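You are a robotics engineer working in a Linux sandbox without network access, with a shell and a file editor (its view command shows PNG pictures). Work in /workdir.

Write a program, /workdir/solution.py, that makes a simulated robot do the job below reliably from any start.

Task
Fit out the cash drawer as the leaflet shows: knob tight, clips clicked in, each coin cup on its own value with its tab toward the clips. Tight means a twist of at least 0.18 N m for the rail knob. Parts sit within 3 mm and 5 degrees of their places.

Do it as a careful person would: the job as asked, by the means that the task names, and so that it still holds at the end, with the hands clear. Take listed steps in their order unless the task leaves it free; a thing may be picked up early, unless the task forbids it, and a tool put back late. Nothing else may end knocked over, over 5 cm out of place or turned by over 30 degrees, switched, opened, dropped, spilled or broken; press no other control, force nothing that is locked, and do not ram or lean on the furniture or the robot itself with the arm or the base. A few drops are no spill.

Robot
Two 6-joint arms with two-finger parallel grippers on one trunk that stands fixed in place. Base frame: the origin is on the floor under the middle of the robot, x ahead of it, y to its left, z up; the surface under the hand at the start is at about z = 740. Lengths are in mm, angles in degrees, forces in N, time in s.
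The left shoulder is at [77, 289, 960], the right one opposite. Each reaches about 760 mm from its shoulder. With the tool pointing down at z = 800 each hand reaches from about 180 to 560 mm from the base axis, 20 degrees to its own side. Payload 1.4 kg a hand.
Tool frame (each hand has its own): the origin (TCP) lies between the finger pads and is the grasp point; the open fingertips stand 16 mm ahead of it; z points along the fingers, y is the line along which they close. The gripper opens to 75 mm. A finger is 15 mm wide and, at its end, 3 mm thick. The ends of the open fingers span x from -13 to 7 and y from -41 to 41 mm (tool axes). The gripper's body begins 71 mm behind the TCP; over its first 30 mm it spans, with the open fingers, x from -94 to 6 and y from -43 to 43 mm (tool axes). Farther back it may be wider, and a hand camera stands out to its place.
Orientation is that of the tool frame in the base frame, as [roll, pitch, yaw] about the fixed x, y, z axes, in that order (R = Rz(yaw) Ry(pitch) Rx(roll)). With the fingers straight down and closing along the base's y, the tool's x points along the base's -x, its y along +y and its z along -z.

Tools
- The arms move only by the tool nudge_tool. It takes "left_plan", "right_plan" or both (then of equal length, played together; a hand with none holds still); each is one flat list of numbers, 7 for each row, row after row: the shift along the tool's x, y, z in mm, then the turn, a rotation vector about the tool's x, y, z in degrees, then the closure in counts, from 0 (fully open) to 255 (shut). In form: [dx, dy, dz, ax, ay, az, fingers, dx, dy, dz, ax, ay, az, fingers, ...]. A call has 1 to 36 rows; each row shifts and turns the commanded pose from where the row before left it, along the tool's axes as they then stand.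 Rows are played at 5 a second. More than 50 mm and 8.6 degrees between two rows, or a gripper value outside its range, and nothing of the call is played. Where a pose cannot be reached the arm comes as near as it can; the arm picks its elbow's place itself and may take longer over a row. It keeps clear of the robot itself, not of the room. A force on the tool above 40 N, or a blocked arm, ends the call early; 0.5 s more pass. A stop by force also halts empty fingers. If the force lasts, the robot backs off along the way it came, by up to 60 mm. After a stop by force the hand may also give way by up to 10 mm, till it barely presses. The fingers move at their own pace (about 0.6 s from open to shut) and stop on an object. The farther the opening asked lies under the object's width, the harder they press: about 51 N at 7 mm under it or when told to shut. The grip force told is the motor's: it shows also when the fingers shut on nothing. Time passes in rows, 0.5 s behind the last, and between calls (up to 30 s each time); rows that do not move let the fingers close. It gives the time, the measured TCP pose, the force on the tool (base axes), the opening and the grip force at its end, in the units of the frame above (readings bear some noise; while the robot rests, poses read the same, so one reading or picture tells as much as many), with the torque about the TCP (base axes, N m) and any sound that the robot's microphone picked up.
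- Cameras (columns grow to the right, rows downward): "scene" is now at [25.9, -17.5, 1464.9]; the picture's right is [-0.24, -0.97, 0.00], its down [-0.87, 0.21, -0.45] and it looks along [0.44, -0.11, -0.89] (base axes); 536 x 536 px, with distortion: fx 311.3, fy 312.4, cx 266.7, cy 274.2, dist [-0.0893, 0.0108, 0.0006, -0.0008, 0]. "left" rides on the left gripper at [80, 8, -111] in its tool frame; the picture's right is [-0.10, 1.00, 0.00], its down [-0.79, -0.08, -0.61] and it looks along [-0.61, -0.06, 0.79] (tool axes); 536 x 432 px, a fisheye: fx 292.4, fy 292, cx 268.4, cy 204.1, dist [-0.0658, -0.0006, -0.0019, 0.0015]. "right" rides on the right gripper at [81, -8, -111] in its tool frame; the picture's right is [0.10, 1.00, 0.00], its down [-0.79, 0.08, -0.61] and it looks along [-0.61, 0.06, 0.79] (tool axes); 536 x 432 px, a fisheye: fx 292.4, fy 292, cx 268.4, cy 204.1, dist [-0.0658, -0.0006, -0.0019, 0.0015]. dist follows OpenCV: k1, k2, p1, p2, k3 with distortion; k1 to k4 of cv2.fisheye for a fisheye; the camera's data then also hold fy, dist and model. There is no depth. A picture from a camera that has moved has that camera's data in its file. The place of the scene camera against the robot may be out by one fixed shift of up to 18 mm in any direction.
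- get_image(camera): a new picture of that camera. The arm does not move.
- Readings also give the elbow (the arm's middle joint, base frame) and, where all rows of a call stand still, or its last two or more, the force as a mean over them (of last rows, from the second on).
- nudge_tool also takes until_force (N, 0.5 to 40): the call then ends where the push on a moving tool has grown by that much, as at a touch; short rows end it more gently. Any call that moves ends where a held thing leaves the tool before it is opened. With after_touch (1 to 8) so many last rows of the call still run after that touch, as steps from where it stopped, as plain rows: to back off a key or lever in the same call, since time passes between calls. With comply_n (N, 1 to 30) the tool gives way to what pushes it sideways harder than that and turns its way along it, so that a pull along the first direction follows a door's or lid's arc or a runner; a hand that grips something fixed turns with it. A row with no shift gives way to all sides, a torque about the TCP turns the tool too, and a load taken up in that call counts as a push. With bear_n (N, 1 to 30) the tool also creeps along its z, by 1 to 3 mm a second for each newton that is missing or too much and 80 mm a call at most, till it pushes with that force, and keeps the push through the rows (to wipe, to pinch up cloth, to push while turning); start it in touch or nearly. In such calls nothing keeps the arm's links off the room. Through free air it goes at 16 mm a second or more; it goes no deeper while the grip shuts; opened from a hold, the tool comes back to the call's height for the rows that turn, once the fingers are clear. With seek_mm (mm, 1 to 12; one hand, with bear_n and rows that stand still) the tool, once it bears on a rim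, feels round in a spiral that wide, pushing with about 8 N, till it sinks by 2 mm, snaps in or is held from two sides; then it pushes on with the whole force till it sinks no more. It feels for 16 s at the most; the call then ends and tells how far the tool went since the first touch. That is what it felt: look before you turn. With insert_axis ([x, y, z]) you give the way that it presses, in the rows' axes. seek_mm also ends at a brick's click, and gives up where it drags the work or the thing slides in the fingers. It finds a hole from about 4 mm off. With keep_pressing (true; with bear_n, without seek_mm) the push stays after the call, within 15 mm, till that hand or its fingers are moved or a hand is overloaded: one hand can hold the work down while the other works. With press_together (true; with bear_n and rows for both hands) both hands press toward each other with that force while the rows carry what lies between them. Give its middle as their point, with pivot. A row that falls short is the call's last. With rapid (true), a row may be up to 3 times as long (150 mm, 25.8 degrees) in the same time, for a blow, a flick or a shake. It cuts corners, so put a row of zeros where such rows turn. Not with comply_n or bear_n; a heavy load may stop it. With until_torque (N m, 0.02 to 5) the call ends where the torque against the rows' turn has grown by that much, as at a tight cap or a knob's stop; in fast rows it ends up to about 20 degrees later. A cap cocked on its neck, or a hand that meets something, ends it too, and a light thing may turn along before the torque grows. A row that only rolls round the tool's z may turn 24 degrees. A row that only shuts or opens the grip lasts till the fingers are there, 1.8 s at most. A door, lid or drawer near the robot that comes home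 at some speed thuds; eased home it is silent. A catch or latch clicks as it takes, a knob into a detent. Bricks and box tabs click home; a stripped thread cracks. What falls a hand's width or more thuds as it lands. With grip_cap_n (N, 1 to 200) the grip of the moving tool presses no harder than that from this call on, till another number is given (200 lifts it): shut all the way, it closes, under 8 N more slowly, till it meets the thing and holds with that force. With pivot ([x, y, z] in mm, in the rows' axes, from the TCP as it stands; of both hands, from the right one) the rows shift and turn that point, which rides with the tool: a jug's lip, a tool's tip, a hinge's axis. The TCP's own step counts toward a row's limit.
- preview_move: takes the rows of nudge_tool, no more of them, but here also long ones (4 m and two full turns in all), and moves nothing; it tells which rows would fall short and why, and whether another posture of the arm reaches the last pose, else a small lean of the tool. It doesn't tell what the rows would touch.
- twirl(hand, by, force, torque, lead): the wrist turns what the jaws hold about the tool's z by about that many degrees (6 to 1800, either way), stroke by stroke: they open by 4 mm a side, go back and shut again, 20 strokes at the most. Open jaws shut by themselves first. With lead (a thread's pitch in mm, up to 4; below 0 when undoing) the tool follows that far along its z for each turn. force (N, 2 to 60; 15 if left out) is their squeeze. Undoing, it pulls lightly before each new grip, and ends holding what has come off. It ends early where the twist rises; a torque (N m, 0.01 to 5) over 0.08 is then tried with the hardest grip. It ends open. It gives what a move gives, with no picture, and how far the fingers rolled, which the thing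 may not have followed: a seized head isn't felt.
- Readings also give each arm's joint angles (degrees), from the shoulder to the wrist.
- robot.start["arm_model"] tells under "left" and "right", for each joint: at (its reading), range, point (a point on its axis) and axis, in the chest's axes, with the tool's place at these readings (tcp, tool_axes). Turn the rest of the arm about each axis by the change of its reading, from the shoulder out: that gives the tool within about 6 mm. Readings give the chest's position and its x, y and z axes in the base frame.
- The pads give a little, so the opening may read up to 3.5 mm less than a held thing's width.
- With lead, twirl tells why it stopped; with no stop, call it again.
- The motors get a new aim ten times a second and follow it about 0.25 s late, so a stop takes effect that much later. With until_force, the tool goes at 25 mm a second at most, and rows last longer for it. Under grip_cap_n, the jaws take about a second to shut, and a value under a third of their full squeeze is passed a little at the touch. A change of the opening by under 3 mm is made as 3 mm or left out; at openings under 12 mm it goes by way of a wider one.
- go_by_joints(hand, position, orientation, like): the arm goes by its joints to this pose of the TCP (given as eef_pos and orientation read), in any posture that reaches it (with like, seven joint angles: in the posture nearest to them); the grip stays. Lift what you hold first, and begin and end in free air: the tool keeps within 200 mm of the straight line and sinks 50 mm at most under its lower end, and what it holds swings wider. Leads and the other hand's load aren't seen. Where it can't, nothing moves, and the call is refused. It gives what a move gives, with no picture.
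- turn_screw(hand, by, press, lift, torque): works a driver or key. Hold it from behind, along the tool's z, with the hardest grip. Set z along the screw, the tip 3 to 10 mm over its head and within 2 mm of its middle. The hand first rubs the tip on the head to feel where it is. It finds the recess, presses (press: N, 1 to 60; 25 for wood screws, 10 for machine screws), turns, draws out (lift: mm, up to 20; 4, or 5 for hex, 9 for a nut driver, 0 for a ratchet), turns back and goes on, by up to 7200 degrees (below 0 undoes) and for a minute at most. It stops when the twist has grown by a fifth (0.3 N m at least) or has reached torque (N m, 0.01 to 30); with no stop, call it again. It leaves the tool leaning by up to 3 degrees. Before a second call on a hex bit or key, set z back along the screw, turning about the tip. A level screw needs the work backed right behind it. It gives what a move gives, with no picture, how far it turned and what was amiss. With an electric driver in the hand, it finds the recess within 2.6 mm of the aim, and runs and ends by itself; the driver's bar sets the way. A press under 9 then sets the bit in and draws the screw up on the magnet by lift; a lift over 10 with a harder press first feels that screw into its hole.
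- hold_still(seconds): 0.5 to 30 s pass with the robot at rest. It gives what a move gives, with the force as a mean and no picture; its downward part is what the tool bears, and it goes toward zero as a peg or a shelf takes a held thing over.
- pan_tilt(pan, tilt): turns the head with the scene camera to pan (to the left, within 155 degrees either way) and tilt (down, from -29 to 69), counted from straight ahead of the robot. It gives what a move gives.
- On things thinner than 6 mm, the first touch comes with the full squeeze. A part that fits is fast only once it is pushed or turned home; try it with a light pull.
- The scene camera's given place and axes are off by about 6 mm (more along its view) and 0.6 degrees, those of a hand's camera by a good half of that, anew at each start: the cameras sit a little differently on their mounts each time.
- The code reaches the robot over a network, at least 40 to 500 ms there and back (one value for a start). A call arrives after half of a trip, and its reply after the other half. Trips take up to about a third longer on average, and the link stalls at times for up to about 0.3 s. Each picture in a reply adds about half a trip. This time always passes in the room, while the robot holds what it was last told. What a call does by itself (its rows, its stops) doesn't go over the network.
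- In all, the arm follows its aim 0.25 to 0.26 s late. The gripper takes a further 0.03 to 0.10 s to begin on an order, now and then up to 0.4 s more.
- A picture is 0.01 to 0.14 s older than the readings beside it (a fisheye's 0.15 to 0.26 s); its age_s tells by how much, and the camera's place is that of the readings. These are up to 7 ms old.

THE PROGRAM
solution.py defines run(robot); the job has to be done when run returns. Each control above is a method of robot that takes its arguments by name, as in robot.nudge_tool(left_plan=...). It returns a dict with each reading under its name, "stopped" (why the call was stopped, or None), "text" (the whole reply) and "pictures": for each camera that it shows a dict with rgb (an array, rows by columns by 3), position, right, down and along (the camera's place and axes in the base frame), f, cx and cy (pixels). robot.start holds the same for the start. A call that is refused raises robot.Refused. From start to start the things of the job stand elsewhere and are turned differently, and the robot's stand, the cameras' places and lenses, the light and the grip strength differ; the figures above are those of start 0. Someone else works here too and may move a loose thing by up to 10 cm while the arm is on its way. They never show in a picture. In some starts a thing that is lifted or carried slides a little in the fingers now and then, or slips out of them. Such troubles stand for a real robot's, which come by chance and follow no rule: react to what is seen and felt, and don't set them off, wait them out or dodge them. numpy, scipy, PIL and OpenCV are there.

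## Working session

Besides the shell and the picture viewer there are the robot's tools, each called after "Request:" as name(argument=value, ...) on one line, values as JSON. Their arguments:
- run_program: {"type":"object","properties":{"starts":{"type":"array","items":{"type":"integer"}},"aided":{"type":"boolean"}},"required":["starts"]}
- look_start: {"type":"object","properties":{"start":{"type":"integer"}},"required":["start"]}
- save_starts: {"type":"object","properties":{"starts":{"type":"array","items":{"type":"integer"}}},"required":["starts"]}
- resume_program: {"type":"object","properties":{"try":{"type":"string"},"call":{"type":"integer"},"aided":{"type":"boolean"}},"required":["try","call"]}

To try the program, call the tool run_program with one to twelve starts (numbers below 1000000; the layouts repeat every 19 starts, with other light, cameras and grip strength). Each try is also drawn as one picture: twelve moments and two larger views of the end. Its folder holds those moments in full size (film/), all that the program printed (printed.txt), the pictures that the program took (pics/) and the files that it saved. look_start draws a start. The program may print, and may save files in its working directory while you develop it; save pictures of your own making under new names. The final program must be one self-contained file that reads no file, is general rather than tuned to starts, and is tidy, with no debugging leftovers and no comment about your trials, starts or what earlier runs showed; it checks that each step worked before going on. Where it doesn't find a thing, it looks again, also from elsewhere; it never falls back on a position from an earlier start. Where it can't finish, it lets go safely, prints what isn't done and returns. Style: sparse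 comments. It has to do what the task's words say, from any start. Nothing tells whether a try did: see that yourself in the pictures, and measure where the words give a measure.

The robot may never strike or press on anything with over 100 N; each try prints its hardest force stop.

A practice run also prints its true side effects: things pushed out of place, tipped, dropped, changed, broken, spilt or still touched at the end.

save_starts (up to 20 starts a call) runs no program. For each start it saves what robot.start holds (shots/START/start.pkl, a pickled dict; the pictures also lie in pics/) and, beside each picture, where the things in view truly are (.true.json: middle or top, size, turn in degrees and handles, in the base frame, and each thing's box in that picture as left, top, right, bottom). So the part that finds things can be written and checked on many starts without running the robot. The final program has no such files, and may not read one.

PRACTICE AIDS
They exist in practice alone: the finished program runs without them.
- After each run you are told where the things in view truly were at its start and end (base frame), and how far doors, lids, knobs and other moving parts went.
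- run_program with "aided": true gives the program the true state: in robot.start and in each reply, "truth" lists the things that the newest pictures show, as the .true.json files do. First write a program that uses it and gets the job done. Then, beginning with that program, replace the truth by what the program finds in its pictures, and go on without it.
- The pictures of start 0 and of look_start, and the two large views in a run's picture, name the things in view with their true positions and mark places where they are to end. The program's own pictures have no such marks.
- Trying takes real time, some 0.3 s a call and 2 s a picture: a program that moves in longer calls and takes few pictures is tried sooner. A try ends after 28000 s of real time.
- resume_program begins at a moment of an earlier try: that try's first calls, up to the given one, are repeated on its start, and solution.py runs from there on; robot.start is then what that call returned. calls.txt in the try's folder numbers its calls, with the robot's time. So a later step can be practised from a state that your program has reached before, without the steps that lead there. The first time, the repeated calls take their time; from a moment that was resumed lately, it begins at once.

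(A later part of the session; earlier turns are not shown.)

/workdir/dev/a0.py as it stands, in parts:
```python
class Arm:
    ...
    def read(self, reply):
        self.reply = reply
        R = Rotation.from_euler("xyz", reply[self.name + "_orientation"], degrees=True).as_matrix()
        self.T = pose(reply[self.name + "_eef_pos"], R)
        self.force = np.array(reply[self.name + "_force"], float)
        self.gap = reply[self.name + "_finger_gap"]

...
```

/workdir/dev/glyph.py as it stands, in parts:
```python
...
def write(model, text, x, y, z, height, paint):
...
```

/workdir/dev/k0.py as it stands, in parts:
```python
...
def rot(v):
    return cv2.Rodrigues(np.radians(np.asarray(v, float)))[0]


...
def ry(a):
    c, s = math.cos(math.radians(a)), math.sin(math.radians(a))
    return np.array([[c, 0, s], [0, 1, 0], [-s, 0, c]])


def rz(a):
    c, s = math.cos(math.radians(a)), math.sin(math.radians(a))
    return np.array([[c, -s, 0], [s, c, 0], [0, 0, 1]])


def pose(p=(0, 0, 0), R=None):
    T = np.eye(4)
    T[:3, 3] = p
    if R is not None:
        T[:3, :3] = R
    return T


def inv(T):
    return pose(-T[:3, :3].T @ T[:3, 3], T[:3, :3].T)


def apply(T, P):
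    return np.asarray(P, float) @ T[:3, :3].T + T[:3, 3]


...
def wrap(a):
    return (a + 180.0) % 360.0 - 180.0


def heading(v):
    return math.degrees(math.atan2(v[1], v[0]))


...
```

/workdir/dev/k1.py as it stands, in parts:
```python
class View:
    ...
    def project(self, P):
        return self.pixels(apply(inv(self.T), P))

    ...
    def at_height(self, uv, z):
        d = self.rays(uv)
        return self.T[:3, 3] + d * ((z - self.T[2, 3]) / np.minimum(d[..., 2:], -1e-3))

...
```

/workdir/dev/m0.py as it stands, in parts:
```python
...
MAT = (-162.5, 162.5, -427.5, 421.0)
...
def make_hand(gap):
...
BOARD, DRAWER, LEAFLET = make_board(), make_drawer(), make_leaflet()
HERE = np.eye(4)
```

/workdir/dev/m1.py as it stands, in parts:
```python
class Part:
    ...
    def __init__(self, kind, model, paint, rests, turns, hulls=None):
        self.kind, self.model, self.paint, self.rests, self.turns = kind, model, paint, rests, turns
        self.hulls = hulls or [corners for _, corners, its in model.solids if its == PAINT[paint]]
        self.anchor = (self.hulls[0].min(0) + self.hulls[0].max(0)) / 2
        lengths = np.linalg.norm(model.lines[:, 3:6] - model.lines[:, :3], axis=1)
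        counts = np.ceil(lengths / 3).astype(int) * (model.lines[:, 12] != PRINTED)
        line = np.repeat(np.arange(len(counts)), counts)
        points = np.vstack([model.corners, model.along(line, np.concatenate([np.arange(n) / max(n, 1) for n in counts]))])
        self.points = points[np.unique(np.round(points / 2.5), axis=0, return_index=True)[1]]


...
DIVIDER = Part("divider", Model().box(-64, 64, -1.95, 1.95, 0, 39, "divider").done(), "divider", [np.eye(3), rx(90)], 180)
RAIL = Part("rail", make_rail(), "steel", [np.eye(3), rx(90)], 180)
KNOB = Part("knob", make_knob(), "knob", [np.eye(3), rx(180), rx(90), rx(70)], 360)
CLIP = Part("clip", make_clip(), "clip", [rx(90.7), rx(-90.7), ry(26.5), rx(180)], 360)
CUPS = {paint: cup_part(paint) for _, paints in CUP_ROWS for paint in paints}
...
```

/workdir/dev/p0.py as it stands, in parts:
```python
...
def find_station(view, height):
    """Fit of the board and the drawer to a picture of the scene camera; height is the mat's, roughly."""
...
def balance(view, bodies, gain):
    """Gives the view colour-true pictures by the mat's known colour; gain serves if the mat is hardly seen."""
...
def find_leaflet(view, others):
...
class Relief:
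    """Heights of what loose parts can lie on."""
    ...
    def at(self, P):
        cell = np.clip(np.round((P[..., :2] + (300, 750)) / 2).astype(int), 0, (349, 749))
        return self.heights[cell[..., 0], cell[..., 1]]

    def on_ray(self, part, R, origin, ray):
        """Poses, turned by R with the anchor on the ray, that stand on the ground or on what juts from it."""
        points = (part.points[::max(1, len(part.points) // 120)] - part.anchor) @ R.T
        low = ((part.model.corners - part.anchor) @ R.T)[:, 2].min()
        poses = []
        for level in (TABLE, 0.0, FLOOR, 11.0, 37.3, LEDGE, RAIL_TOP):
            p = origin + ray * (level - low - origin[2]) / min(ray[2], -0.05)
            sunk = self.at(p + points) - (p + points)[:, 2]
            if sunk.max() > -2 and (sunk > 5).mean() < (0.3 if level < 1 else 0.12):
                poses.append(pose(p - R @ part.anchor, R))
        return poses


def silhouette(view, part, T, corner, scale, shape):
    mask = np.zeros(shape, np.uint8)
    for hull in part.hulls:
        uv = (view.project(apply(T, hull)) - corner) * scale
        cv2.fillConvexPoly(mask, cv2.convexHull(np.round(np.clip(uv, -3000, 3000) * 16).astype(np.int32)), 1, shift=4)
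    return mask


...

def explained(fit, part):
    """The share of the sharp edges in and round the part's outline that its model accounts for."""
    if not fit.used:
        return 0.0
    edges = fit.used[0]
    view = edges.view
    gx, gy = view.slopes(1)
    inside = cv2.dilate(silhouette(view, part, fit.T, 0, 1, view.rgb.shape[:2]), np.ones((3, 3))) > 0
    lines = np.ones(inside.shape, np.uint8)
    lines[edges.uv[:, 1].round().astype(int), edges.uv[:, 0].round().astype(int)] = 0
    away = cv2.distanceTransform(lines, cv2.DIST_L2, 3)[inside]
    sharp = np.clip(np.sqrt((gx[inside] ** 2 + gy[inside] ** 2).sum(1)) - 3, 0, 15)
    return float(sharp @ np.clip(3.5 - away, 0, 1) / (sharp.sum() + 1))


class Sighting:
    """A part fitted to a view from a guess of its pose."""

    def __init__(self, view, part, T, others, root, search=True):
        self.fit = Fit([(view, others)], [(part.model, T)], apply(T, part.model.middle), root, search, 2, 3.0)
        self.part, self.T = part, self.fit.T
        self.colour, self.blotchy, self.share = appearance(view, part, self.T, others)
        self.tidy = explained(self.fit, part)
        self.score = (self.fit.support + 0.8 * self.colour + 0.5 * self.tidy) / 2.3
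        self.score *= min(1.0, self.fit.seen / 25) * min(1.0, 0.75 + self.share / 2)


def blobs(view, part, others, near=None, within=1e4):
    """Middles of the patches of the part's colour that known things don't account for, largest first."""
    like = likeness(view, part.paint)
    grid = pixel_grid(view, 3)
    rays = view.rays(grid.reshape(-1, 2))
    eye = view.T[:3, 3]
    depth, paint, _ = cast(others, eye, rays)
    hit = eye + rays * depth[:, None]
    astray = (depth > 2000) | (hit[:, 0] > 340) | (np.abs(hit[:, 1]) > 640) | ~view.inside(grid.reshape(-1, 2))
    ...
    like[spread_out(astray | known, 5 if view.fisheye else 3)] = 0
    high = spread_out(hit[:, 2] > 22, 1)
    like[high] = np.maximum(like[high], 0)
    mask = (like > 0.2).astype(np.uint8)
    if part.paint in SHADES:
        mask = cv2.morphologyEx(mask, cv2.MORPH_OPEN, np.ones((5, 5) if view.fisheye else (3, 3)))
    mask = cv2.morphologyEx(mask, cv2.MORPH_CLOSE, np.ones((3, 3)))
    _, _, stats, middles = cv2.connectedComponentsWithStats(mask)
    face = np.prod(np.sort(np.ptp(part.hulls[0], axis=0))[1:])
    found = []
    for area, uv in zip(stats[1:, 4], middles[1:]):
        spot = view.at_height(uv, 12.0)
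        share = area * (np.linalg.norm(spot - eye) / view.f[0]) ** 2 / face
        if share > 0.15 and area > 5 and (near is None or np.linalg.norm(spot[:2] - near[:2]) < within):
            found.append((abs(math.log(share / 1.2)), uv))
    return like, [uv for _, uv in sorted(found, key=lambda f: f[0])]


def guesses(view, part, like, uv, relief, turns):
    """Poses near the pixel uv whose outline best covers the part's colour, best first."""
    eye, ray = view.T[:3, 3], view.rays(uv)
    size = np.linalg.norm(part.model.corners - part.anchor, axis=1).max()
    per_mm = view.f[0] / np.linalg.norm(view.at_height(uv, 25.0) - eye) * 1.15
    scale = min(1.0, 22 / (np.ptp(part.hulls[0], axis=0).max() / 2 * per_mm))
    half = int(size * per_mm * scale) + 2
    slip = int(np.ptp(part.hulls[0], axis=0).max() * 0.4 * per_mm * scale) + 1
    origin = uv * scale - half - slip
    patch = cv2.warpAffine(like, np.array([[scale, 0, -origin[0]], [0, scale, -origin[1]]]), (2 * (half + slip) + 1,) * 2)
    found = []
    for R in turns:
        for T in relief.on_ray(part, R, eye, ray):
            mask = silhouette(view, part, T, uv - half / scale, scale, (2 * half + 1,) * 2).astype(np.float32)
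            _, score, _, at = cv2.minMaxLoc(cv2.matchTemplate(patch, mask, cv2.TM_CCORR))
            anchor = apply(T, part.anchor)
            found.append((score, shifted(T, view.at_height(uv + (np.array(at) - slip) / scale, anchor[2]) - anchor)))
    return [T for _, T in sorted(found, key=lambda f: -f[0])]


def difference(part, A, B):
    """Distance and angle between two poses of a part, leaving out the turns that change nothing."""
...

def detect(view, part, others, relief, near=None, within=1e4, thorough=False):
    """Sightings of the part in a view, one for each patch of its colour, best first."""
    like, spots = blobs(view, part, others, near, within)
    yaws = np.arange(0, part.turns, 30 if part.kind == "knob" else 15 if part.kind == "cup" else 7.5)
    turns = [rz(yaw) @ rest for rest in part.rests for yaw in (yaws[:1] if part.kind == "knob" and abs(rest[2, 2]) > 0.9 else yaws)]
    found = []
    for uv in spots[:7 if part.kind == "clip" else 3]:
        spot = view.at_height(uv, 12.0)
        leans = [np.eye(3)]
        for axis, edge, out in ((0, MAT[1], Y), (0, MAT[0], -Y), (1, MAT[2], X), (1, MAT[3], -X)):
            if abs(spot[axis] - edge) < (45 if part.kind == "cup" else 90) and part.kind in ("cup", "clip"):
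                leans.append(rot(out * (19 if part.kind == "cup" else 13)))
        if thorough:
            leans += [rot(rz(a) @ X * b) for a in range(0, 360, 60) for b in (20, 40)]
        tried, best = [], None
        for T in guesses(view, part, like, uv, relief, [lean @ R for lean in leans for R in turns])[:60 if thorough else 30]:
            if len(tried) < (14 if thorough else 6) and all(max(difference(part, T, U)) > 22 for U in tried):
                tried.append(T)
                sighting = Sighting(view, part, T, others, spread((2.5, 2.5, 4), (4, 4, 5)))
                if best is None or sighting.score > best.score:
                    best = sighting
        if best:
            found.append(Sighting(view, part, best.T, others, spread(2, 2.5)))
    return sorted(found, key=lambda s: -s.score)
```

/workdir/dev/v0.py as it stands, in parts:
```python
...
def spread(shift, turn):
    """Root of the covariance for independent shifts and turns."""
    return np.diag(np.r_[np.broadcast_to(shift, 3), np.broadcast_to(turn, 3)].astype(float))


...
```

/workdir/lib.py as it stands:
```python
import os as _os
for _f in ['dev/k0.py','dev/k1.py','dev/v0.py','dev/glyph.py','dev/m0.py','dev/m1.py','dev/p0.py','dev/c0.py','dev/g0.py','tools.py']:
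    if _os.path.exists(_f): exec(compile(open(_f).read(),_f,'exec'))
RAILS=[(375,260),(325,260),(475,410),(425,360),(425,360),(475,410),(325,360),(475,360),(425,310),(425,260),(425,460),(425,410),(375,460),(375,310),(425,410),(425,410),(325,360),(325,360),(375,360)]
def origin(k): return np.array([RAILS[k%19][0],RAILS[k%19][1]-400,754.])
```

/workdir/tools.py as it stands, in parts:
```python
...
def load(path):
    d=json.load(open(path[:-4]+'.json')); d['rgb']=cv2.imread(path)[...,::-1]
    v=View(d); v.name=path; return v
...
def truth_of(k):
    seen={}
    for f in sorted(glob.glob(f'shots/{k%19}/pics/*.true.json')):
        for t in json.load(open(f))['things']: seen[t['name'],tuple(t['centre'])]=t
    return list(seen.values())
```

```bash
cd /workdir && python - <<'E'
s=open('dev/p0.py').read()
s=s.replace(s[s.index('def explained('):s.index('class Sighting:')],'')
s=s.replace(s[s.index('        self.tidy = explained'):s.index('def blobs(')],'''        self.score = (self.fit.support + 0.7 * self.colour - self.blotchy) / 1.4
        self.score *= min(1.0, self.fit.seen / 25) * min(1.0, 0.75 + self.share / 2)


''')
s=s.replace('''    return [T for _, T in sorted(found, key=lambda f: -f[0])]


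def difference''','''    return sorted(found, key=lambda f: -f[0])


def difference''')
s=s[:s.index('def detect(')]+'''def detect(view, part, others, relief, near=None, within=1e4, thorough=False):
    """Sightings of the part in a view, one for each patch of its colour, best first."""
    like, spots = blobs(view, part, others, near, within)
    yaws = np.arange(0, part.turns, {"knob": 30, "cup": 15}.get(part.kind, 7.5))
    found = []
    for uv in spots[:7 if part.kind == "clip" else 3]:
        spot = view.at_height(uv, 12.0)
        leans = [np.eye(3)]
        for axis, edge, out in ((0, MAT[1], Y), (0, MAT[0], -Y), (1, MAT[2], X), (1, MAT[3], -X)):
            if abs(spot[axis] - edge) < {"cup": 50, "clip": 90}.get(part.kind, 0):
                leans.append(rot(out * (19 if part.kind == "cup" else 13)))
        if thorough:
            leans += [rot(rz(a) @ X * b) for a in range(0, 360, 60) for b in (20, 40)]
        lists = []
        for rest in part.rests:
            turns = yaws[:1] if part.kind == "knob" and abs(rest[2, 2]) > 0.9 else yaws
            lists.append(guesses(view, part, like, uv, relief, [lean @ rz(yaw) @ rest for lean in leans for yaw in turns]))
        most, sightings = max([ranked[0][0] for ranked in lists if ranked], default=0), []
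        for index, ranked in enumerate(lists):
            usual, tried = index == 0 and part.kind != "clip", []
            for fill, T in ranked[:40]:
                room = len(tried) < (4 if usual or thorough or part.kind == "clip" else 2)
                if room and fill > (0.7 if usual else 0.85) * most and all(max(difference(part, T, U)) > 14 for U in tried):
                    tried.append(T)
                    sighting = Sighting(view, part, T, others, spread((2.5, 2.5, 3), (3.5, 3.5, 5)))
                    sightings.append((sighting.score + 0.05 * usual, sighting))
        if sightings:
            found.append(Sighting(view, part, max(sightings, key=lambda s: s[0])[1].T, others, spread(2, 2.5)))
    return sorted(found, key=lambda s: -s.score)
'''
open('dev/p0.py','w').write(s)
E
cat > t.py <<'E'
exec(open('lib.py').read())
D=pickle.load(open('D.pkl','rb'))
base=[(BOARD,HERE),(DRAWER,HERE)]; relief=Relief(base)
known=[(RAIL.model,pose((0,400,8)))]+[(DIVIDER.model,pose((-85,y,0))) for y in (215,255,295)]
items=[(10,'runs/006_start10/pics/005_scene.png'),(6,'runs/006_start6/pics/005_scene.png'),(12,'runs/004_start12/pics/145_scene.png')]+[(k,f'shots/{k}/pics/000_scene.png') for k in (2,3,4,5,13,14,15,17,18)]
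for k,n in items:
    v=load(n); v.T=inv(find_station(v,754).T)@v.T
    balance(v,base,np.ones(3)); t0=time.time(); out=[]
    L=find_leaflet(v,base); B=base+known+([(LEAFLET,L)] if L is not None else [])
    tr=[t for t in truth_of(k) if t['name'] in('coin cup','rail knob')]
    for c,part in list(CUPS.items())+[('knob',KNOB)]:
        for s in detect(v,part,B,relief)[:1]:
            m=apply(s.T,(0,0,26 if part.kind=='cup' else 13))+origin(k); t=min(tr,key=lambda t:np.linalg.norm(t['centre']-m))
            d=np.linalg.norm(t['centre']-m); y=wrap(heading(-s.T[:3,1])-t['yaw'])*(c!='knob'); ti=math.degrees(math.acos(s.T[2,2]))-t['tilt']
            out.append('%s %.2f'%(c[:4],s.score)+('' if d<6 and abs(y)<8 and abs(ti)<8 else '[d%.0f y%.0f t%.0f]'%(d,y,ti)))
    print(k,round(time.time()-t0,1),' '.join(out))
for n in [n for n in D if 'start10' in n and 'left' in n]+[f'runs/004_start12/pics/{i:03d}_left.png' for i in (37,42,47)]:
    v=load(n); v.T=D[n]['T']; B=base+known+[(make_hand(75),v.T@inv(D[n]['mount']))]; balance(v,B,np.ones(3)); t0=time.time(); out=[]
    for part in (CLIP,KNOB):
        for s in detect(v,part,B,relief):
            out.append('%s %.2f(%.2f %.2f %.1f) %s y%.0f t%.0f'%(part.kind,s.score,s.fit.support,s.colour,s.share,s.T[:3,3].round().astype(int).tolist(),heading(s.T[:3,0]),math.degrees(math.acos(s.T[2,2]))))
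    print(n[-12:],round(time.time()-t0,1),' | '.join(out))
E
python t.py
```

```text
10 6.1 whit 0.83 grey 0.79 red 0.96 blue 0.92 oran 0.87[d25 y-0 t3] gree 0.97 yell 1.00 purp 0.96 knob 0.67
6 5.6 whit 0.88 grey 0.91 red 0.86[d6 y-0 t-2] oran 0.94 gree 0.91[d19 y-0 t5] yell 0.80 purp 0.99 knob 0.73
12 5.9 whit 0.87 grey 0.83 red 0.85[d27 y-1 t153] blue 0.94 oran 0.88 gree 0.94 yell 0.89 purp 0.95 knob 0.41[d3 y-0 t-90]
2 5.7 whit 0.84 grey 0.80 red 0.94 blue 0.91 oran 0.86 gree 0.92 yell 0.90 purp 0.97[d25 y-178 t92] knob 0.59
3 5.2 whit 0.89 grey 0.86 red 0.84[d7 y-2 t12] blue 0.81[d4 y-178 t1] oran 0.90 gree 0.80[d13 y-2 t17] yell 0.78[d3 y-179 t2] purp 0.88 knob 0.22[d24 y-0 t0]
4 4.8 whit 0.76 grey 0.63[d6 y172 t1] red 0.80[d23 y1 t2] blue 0.84 oran 0.76 gree 0.88[d28 y173 t155] yell 0.81[d28 y-178 t152] purp 0.90 knob 0.61
5 4.8 whit 0.85 grey 0.76 red 0.90 blue 0.82[d21 y-178 t4] oran 0.91 gree 0.92 yell 0.89 purp 0.95 knob 0.64
13 5.5 whit 0.78[d20 y0 t2] grey 0.84 red 0.97[d7 y-173 t73] blue 0.96[d20 y179 t91] oran 0.90 gree 0.89[d19 y0 t5] yell 0.92[d3 y179 t2] purp 0.96 knob 0.57
14 5.4 whit 0.85 grey 0.83 red 0.91 blue 0.86 oran 0.85 gree 0.93 yell 0.93 purp 0.88 knob 0.59
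15 5.8 whit 0.86 grey 0.83[d29 y-0 t154] red 0.86[d20 y2 t4] blue 0.87 oran 0.87 gree 0.88[d18 y-178 t4] yell 0.93 purp 0.95[d11 y-29 t93] knob 0.57
17 5.4 whit 0.84 grey 0.86 red 1.01[d24 y175 t90] blue 0.82[d2 y179 t-0] oran 0.90 gree 0.99[d12 y168 t153] yell 0.74[d9 y4 t16] purp 0.97 knob 0.66
18 5.9 whit 0.86 grey 0.83 red 1.04[d10 y-6 t95] blue 0.88 oran 0.86 gree 0.92 yell 0.94 purp 0.89 knob 0.79
034_left.png 5.1 clip 0.86(0.77 0.92 0.3) [30, 266, 10] y107 t92 | clip 0.71(0.55 0.73 0.7) [203, 326, 16] y176 t12 | knob 1.05(0.89 0.99 1.0) [-90, 345, 0] y-2 t1
037_left.png 10.2 clip 0.82(0.63 0.87 0.9) [33, 265, 8] y106 t91 | clip 0.60(0.59 0.57 0.7) [-97, 191, 6] y150 t92 | clip 0.24(0.18 0.37 0.9) [50, 342, 12] y61 t34 | clip 0.21(0.26 0.45 1.0) [82, 186, 11] y-54 t25 | clip 0.17(0.23 0.37 1.0) [80, 190, 14] y-50 t23 | clip 0.13(0.16 0.35 0.8) [-7, 186, -3] y-124 t28 | knob 1.07(0.93 0.98 1.0) [-89, 346, 0] y1 t1 | knob 0.15(0.25 0.15 1.0) [311, -31, -6] y120 t69
039_left.png 3.7 clip 0.64(0.40 0.91 0.8) [31, 267, 7] y105 t90 | clip 0.28(0.14 0.56 0.9) [55, 341, -4] y61 t41 | knob 1.07(0.92 0.99 1.0) [-90, 346, -1] y0 t1
043_left.png 15.9 clip 0.85(0.68 0.92 0.9) [32, 265, 10] y106 t90 | clip 0.75(0.59 0.93 0.5) [-103, 192, 6] y147 t91 | clip 0.57(0.48 0.73 1.0) [177, 173, -3] y-31 t79 | clip 0.20(0.21 0.43 1.0) [90, 190, 15] y-57 t163 | clip 0.09(0.25 0.17 0.9) [95, 178, 1] y-166 t170 | clip 0.08(0.14 0.34 0.9) [-18, 180, -2] y-108 t26
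045_left.png 17.2 clip 0.97(0.90 0.91 0.4) [147, 367, 47] y1 t92 | clip 0.24(0.26 0.54 0.9) [180, 184, -7] y38 t90 | clip 0.23(0.09 0.66 0.4) [94, 175, 0] y-29 t178
048_left.png 14.2 clip 0.87(0.71 0.89 1.0) [31, 265, 9] y107 t90 | clip 0.49(0.25 0.79 0.8) [184, 180, -3] y-125 t26 | clip 0.28(0.21 0.47 1.0) [90, 213, 9] y148 t168 | clip 0.22(0.26 0.49 0.9) [91, 176, 2] y-49 t179 | clip 0.16(0.16 0.38 0.9) [-28, 193, 10] y-147 t176 | knob 0.91(0.75 0.93 0.8) [-92, 348, -1] y-0 t3
052_left.png 12.5 clip 0.82(0.68 0.88 1.0) [32, 265, 11] y106 t91 | clip 0.71(0.61 0.79 0.9) [-98, 194, 9] y147 t91 | clip 0.37(0.32 0.57 0.7) [175, 188, 2] y31 t100 | clip 0.10(0.23 0.31 0.8) [93, 202, 15] y-36 t24 | clip 0.07(0.12 0.38 1.0) [-9, 185, 7] y-113 t26
054_left.png 21.1 clip 0.89(0.65 0.96 1.0) [31, 265, 10] y106 t93 | clip 0.40(0.33 0.64 0.9) [132, 346, 47] y15 t27 | clip 0.30(0.15 0.67 0.7) [97, 170, -7] y147 t28 | clip 0.26(0.11 0.57 0.9) [59, 343, -8] y62 t42 | clip 0.16(0.27 0.19 1.0) [91, 204, 8] y-37 t37 | clip 0.14(0.33 0.14 0.7) [176, 175, -1] y-38 t88 | clip 0.12(0.11 0.51 1.0) [-6, 186, 18] y-111 t177
057_left.png 19.4 clip 0.91(0.72 0.92 1.0) [31, 265, 9] y107 t89 | clip 0.71(0.55 0.90 0.9) [-98, 194, 9] y147 t92 | clip 0.32(0.25 0.65 1.0) [177, 186, -1] y31 t92 | clip 0.26(0.14 0.55 0.9) [62, 344, -6] y65 t42 | clip 0.21(0.23 0.42 0.9) [93, 209, 4] y-28 t178 | clip 0.16(0.14 0.47 0.9) [-22, 187, 1] y-130 t177 | clip 0.15(0.23 0.40 0.9) [98, 173, -3] y-153 t91 | knob 0.88(0.67 0.96 1.0) [-91, 346, -1] y-0 t2
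037_left.png 20.5 clip 0.49(0.26 0.79 1.0) [133, 212, 53] y-90 t27 | clip 0.35(0.17 0.68 1.0) [139, 303, 49] y87 t34 | clip 0.35(0.29 0.44 1.0) [52, 213, 12] y177 t176 | clip 0.33(0.25 0.50 1.0) [132, 258, 59] y83 t173 | clip 0.30(0.27 0.40 1.0) [65, 254, 10] y153 t167 | clip 0.25(0.30 0.44 1.0) [132, 329, 58] y88 t31 | clip 0.24(0.24 0.34 1.0) [68, 293, 20] y155 t176 | knob 0.71(0.53 0.86 1.0) [213, 146, -15] y-0 t4
042_left.png 14.9 clip 0.48(0.26 0.79 0.5) [162, 217, 23] y-61 t169 | clip 0.42(0.28 0.62 0.7) [138, 295, 58] y58 t82 | clip 0.31(0.23 0.46 0.6) [165, 271, 17] y52 t165 | knob 0.74(0.57 0.82 1.0) [214, 146, -21] y1 t0 | knob 0.23(0.21 0.32 1.0) [131, -366, 5] y0 t1
047_left.png 1.2 clip 0.44(0.49 0.39 0.4) [331, -189, -16] y39 t95 | knob 0.61(0.53 0.67 1.0) [211, 141, -18] y0 t4 | knob 0.30(0.25 0.40 1.0) [130, -348, 8] y-120 t69 | knob 0.21(0.30 0.40 1.0) [312, -150, -3] y58 t91
```

```bash
cd /workdir && python - <<'E'
s=open('dev/m1.py').read()
s=s.replace('''        self.hulls = hulls or [corners for _, corners, its in model.solids if its == PAINT[paint]]
''','''        hulls = hulls or [corners for _, corners, its in model.solids if its == PAINT[paint]]
        self.hulls = sorted(hulls, key=lambda corners: -np.ptp(corners, axis=0).prod())
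''')
open('dev/m1.py','w').write(s)
s=open('dev/p0.py').read()
old=s[s.index("        poses = []\n        for level in"):s.index("def silhouette(")]
s=s.replace(old,'''        levels = np.array([TABLE, 0.0, FLOOR, 11.0, 37.3, LEDGE, RAIL_TOP])
        places = origin + ray * (levels[:, None] - low - origin[2]) / min(ray[2], -0.05)
        sunk = self.at(places[:, None] + points) - (places[:, None] + points)[..., 2]
        stands = (sunk.max(1) > -2) & ((sunk > 5).mean(1) < np.where(levels < 1, 0.3, 0.12))
        return [pose(p - R @ part.anchor, R) for p in places[stands]]


''')
s=s.replace("scale = min(1.0, 22 / (np.ptp(part.hulls[0], axis=0).max() / 2 * per_mm))","scale = min(1.0, (55 if part.kind == \"clip\" else 36) / (size * per_mm))")
s=s.replace("    patch = cv2.warpAffine(like, ","    patch = cv2.warpAffine(cv2.GaussianBlur(like, (0, 0), 0.4 / scale), ")
s=s.replace('''    found = []
    for uv in spots[:7 if part.kind == "clip" else 3]:
        spot = view.at_height(uv, 12.0)
''','''    found = []
    for uv in spots[:6 if part.kind == "clip" else 3]:
        spot = view.at_height(uv, 12.0)
        taken = [view.project(apply(s.T, hull.mean(0))) for s in found if s.score > 0.6 for hull in part.hulls]
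        if any(np.linalg.norm(at - uv) < 10 * view.f[0] / np.linalg.norm(spot - view.T[:3, 3]) for at in taken):
            continue
''')
old=s[s.index("        lists = []\n"):s.index("        most, sightings")]
s=s.replace(old,'''        lists = []
        for rest in part.rests:
            turns = yaws[:1] if part.kind == "knob" and abs(rest[2, 2]) > 0.9 else yaws
            lists.append(guesses(view, part, like, uv, relief, [lean @ rz(yaw) @ rest for lean in leans for yaw in turns]))
''')
s=s.replace('''room = len(tried) < (4 if usual or thorough or part.kind == "clip" else 2)''','''room = len(tried) < (4 if usual or thorough else 2)''')
s=s.replace("face = np.prod(np.sort(np.ptp(part.hulls[0], axis=0))[1:])","face = np.prod(np.sort(np.ptp(part.hulls[0], axis=0))[1:])").replace("abs(math.log(share / 1.2))","abs(math.log(share / 1.5))")
open('dev/p0.py','w').write(s)
t=open('t.py').read()
a=t.index("for k,n in items:"); b=t.index("for n in [n for n in D")
t=t[:a]+t[b:]
t=t.replace("balance(v,B,np.ones(3)); t0","B+=[(CLIP.model,pose((135.4,y,47.7),ry(-2.1))) for y in (HOLDER_SOCKETS if 'start12' in n else [344])]; balance(v,B,np.ones(3)); t0").replace("for s in detect(v,part,B,relief):","for s in [s for s in detect(v,part,B,relief) if s.score>.3]:")
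open('t.py','w').write(t)
E
python t.py
```

```text
034_left.png 0.8 clip 0.80(0.71 0.89 0.3) [28, 268, 12] y110 t92 | knob 1.05(0.88 0.99 1.0) [-90, 345, 0] y-0 t1
037_left.png 4.1 clip 0.71(0.44 0.91 0.7) [27, 257, 9] y-160 t91 | clip 0.59(0.58 0.57 0.7) [-97, 190, 5] y150 t92 | knob 1.07(0.93 0.98 1.0) [-89, 346, 0] y1 t1
039_left.png 0.8 clip 0.78(0.49 0.97 0.8) [31, 265, 8] y106 t90 | knob 1.07(0.91 0.99 1.0) [-90, 346, 0] y-2 t1
043_left.png 4.2 clip 0.85(0.68 0.92 0.9) [32, 265, 10] y106 t90 | clip 0.76(0.60 0.94 0.5) [-103, 192, 6] y147 t90 | clip 0.31(0.25 0.64 1.0) [175, 180, -6] y10 t33
045_left.png 3.6 
048_left.png 3.5 clip 0.87(0.71 0.90 1.0) [31, 265, 9] y107 t90 | clip 0.50(0.25 0.80 0.8) [184, 180, -3] y-125 t26 | knob 0.87(0.73 0.93 0.8) [-91, 348, -1] y-0 t3
052_left.png 4.8 clip 0.82(0.68 0.88 1.0) [32, 265, 11] y106 t91 | clip 0.43(0.30 0.75 0.9) [-98, 180, 10] y-150 t89 | clip 0.41(0.31 0.66 0.7) [174, 176, 4] y-31 t90
054_left.png 3.7 clip 0.88(0.65 0.95 1.0) [31, 266, 10] y106 t93 | clip 0.44(0.36 0.60 0.7) [171, 189, 5] y34 t94
057_left.png 3.6 clip 0.91(0.72 0.93 1.0) [31, 265, 10] y107 t90 | clip 0.71(0.55 0.90 0.9) [-98, 194, 8] y147 t91 | knob 0.88(0.67 0.96 1.0) [-91, 346, 0] y0 t2
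037_left.png 0.3 knob 0.70(0.52 0.86 1.0) [213, 145, -14] y0 t4
042_left.png 0.3 knob 0.76(0.60 0.82 1.0) [214, 146, -21] y1 t0
047_left.png 0.8 knob 0.68(0.50 0.87 1.0) [228, 151, 1] y-61 t94
```

```bash
cd /workdir; wc -l dev/*.py; cat dev/k0.py dev/k1.py
```

```text
   54 dev/a0.py
   26 dev/base0.py
   14 dev/e1.py
   26 dev/e2.py
   31 dev/e3.py
   26 dev/glyph.py
  124 dev/k0.py
   66 dev/k1.py
  109 dev/m0.py
   40 dev/m1.py
  271 dev/p0.py
  310 dev/v0.py
 1097 total
import functools
import math
import time
import numpy as np
import cv2
from scipy.optimize import nnls
from scipy.spatial.transform import Rotation

X, Y, Z = np.eye(3)
DOWN = np.diag([-1.0, 1.0, -1.0])


def rot(v):
    return cv2.Rodrigues(np.radians(np.asarray(v, float)))[0]


def rotvec(R):
    return Rotation.from_matrix(R).as_rotvec(degrees=True)


def rx(a):
    c, s = math.cos(math.radians(a)), math.sin(math.radians(a))
    return np.array([[1, 0, 0], [0, c, -s], [0, s, c]])


def ry(a):
    c, s = math.cos(math.radians(a)), math.sin(math.radians(a))
    return np.array([[c, 0, s], [0, 1, 0], [-s, 0, c]])


def rz(a):
    c, s = math.cos(math.radians(a)), math.sin(math.radians(a))
    return np.array([[c, -s, 0], [s, c, 0], [0, 0, 1]])


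def pose(p=(0, 0, 0), R=None):
    T = np.eye(4)
    T[:3, 3] = p
    if R is not None:
        T[:3, :3] = R
    return T


def inv(T):
    return pose(-T[:3, :3].T @ T[:3, 3], T[:3, :3].T)


def apply(T, P):
    return np.asarray(P, float) @ T[:3, :3].T + T[:3, 3]


def shifted(T, d):
    return pose(T[:3, 3] + d, T[:3, :3])


def unit(v):
    return np.asarray(v, float) / np.linalg.norm(v)


def wrap(a):
    return (a + 180.0) % 360.0 - 180.0


def heading(v):
    return math.degrees(math.atan2(v[1], v[0]))


def gap_between(A, B):
    c = (np.trace(A[:3, :3].T @ B[:3, :3]) - 1) / 2
    return float(np.linalg.norm(A[:3, 3] - B[:3, 3])), math.degrees(math.acos(max(-1, min(1, c))))


def blend(A, B, t):
    return pose(A[:3, 3] + t * (B[:3, 3] - A[:3, 3]), A[:3, :3] @ rot(t * rotvec(A[:3, :3].T @ B[:3, :3])))


def hand_down(yaw=0.0, pitch=0.0, roll=0.0):
    """Fingers down; the camera looks toward yaw, and pitch swings the fingertips that way."""
    return rz(yaw) @ ry(-pitch) @ rx(roll) @ DOWN


UPPER, FORE, FORE_RISE, WRIST = 264.0, 245.0, 60.0, 74.0
TCP_FROM_WRIST = np.array([44.0, 0.0, 166.3])
LOW = np.array([-140.0, -88, 2, -88, -88, -118])
HIGH = np.array([140.0, 118, 175, 88, 88, 118])


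def forward(side, q):
    """q: base yaw, shoulder, elbow, wrist pitch, wrist yaw, roll, alike for both arms."""
    R0 = rz(q[0])
    p = np.array([60.0, 300.0 * side, 960.0]) + R0 @ (20 * X + ry(q[1]) @ (UPPER * Z))
    p = p + R0 @ ry(q[1] + q[2] - 90) @ np.array([FORE, 0, FORE_RISE])
    R = R0 @ ry(q[1] + q[2] + q[3] - 180)
    p = p - R @ (WRIST * Z)
    R = R @ rx(q[4]) @ rz(q[5]) @ DOWN
    return pose(p + R @ TCP_FROM_WRIST, R)


def inverse(side, T):
    R = T[:3, :3]
    w = T[:3, 3] - R @ TCP_FROM_WRIST - (60.0, 300.0 * side, 960.0)
    yaw = heading(w)
    M = rz(-yaw) @ R @ DOWN
    lean = math.degrees(math.atan2(M[0, 2], M[2, 2]))
    sway = -math.degrees(math.asin(max(-1, min(1, M[1, 2]))))
    roll = math.degrees(math.atan2(M[1, 0], M[1, 1]))
    r = math.hypot(w[0], w[1]) - 20 + WRIST * math.sin(math.radians(lean))
    h = w[2] + WRIST * math.cos(math.radians(lean))
    fore = math.hypot(FORE, FORE_RISE)
    c = (r * r + h * h - UPPER ** 2 - fore ** 2) / (2 * UPPER * fore)
    if abs(c) >= 1:
        return None
    bend = math.acos(c)
    shoulder = math.degrees(math.atan2(r, h) - math.atan2(fore * math.sin(bend), UPPER + fore * math.cos(bend)))
    elbow = math.degrees(bend + math.atan2(FORE_RISE, FORE))
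    return np.array([yaw, shoulder, elbow, wrap(lean + 180 - shoulder - elbow), sway, roll])


def slack(side, T):
    """Degrees left to the nearest joint limit or to the stretched elbow; below 0 is out of reach."""
    q = inverse(side, T)
    if q is None:
        return -99.0
    return float(min((q - LOW).min(), (HIGH - q).min(), (q[2] - 26) / 2))


class View:
    """A picture with its lens and the pose of its camera (x right, y down, z ahead)."""

    def __init__(self, data):
        self.rgb = np.ascontiguousarray(data["rgb"], dtype=np.uint8)
        self.height, self.width = self.rgb.shape[:2]
        self.f = np.array([data["f"], data.get("fy", data["f"])], float)
        self.centre = np.array([data["cx"], data["cy"]], float)
        self.dist = list(data.get("dist", [])) + [0.0] * 5
        self.fisheye = data.get("model") == "fisheye"
        u, _, vt = np.linalg.svd(np.array([data["right"], data["down"], data["along"]], float).T)
        self.T = pose(data["position"], u @ vt)
        self.smooth = self.rgb.astype(np.float32)
        self.gradients = {}

    def slopes(self, blur):
        if blur not in self.gradients:
            soft = cv2.GaussianBlur(self.smooth, (0, 0), blur)
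            self.gradients[blur] = [cv2.Sobel(soft, -1, dx, 1 - dx, scale=1 / 8) for dx in (1, 0)]
        return self.gradients[blur]

    def pixels(self, C):
        """Pixels of points given in the camera's frame."""
        k = self.dist
        if self.fisheye:
            r = np.hypot(C[..., 0], C[..., 1]) + 1e-9
            a = np.arctan2(r, C[..., 2])
            s = np.minimum(a, 1.4) ** 2
            m = C[..., :2] * (a * (1 + s * (k[0] + s * (k[1] + s * (k[2] + s * k[3])))) / r)[..., None]
        else:
            z = np.maximum(C[..., 2], 1.0)
            x, y = C[..., 0] / z, C[..., 1] / z
            s = np.minimum(x * x + y * y, 2.5)
            g = 1 + s * (k[0] + s * (k[1] + s * k[4]))
            m = np.stack([x * g + 2 * k[2] * x * y + k[3] * (s + 2 * x * x),
                          y * g + k[2] * (s + 2 * y * y) + 2 * k[3] * x * y], -1)
        return m * self.f + self.centre

    def project(self, P):
        return self.pixels(apply(inv(self.T), P))

    def rays(self, uv):
        """Directions in the base frame of the rays through these pixels."""
        m = (np.asarray(uv, float) - self.centre) / self.f
        guess = m.copy()
        for _ in range(12):
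            if self.fisheye:
                a = np.linalg.norm(guess, axis=-1, keepdims=True) + 1e-9
                C = np.concatenate([guess / a * np.sin(a), np.cos(a)], -1)
            else:
                C = np.concatenate([guess, np.ones_like(guess[..., :1])], -1)
            guess = guess + m - (self.pixels(C) - self.centre) / self.f
        return (C / np.linalg.norm(C, axis=-1, keepdims=True)) @ self.T[:3, :3].T

    def at_height(self, uv, z):
        d = self.rays(uv)
        return self.T[:3, 3] + d * ((z - self.T[2, 3]) / np.minimum(d[..., 2:], -1e-3))

    def inside(self, uv, margin=3):
        ok = (uv[..., 0] > margin) & (uv[..., 0] < self.width - 1 - margin)
        ok &= (uv[..., 1] > margin) & (uv[..., 1] < self.height - 1 - margin)
        if self.fisheye:
            ok &= np.linalg.norm(uv - self.centre, axis=-1) < 268 - margin
        return ok
```

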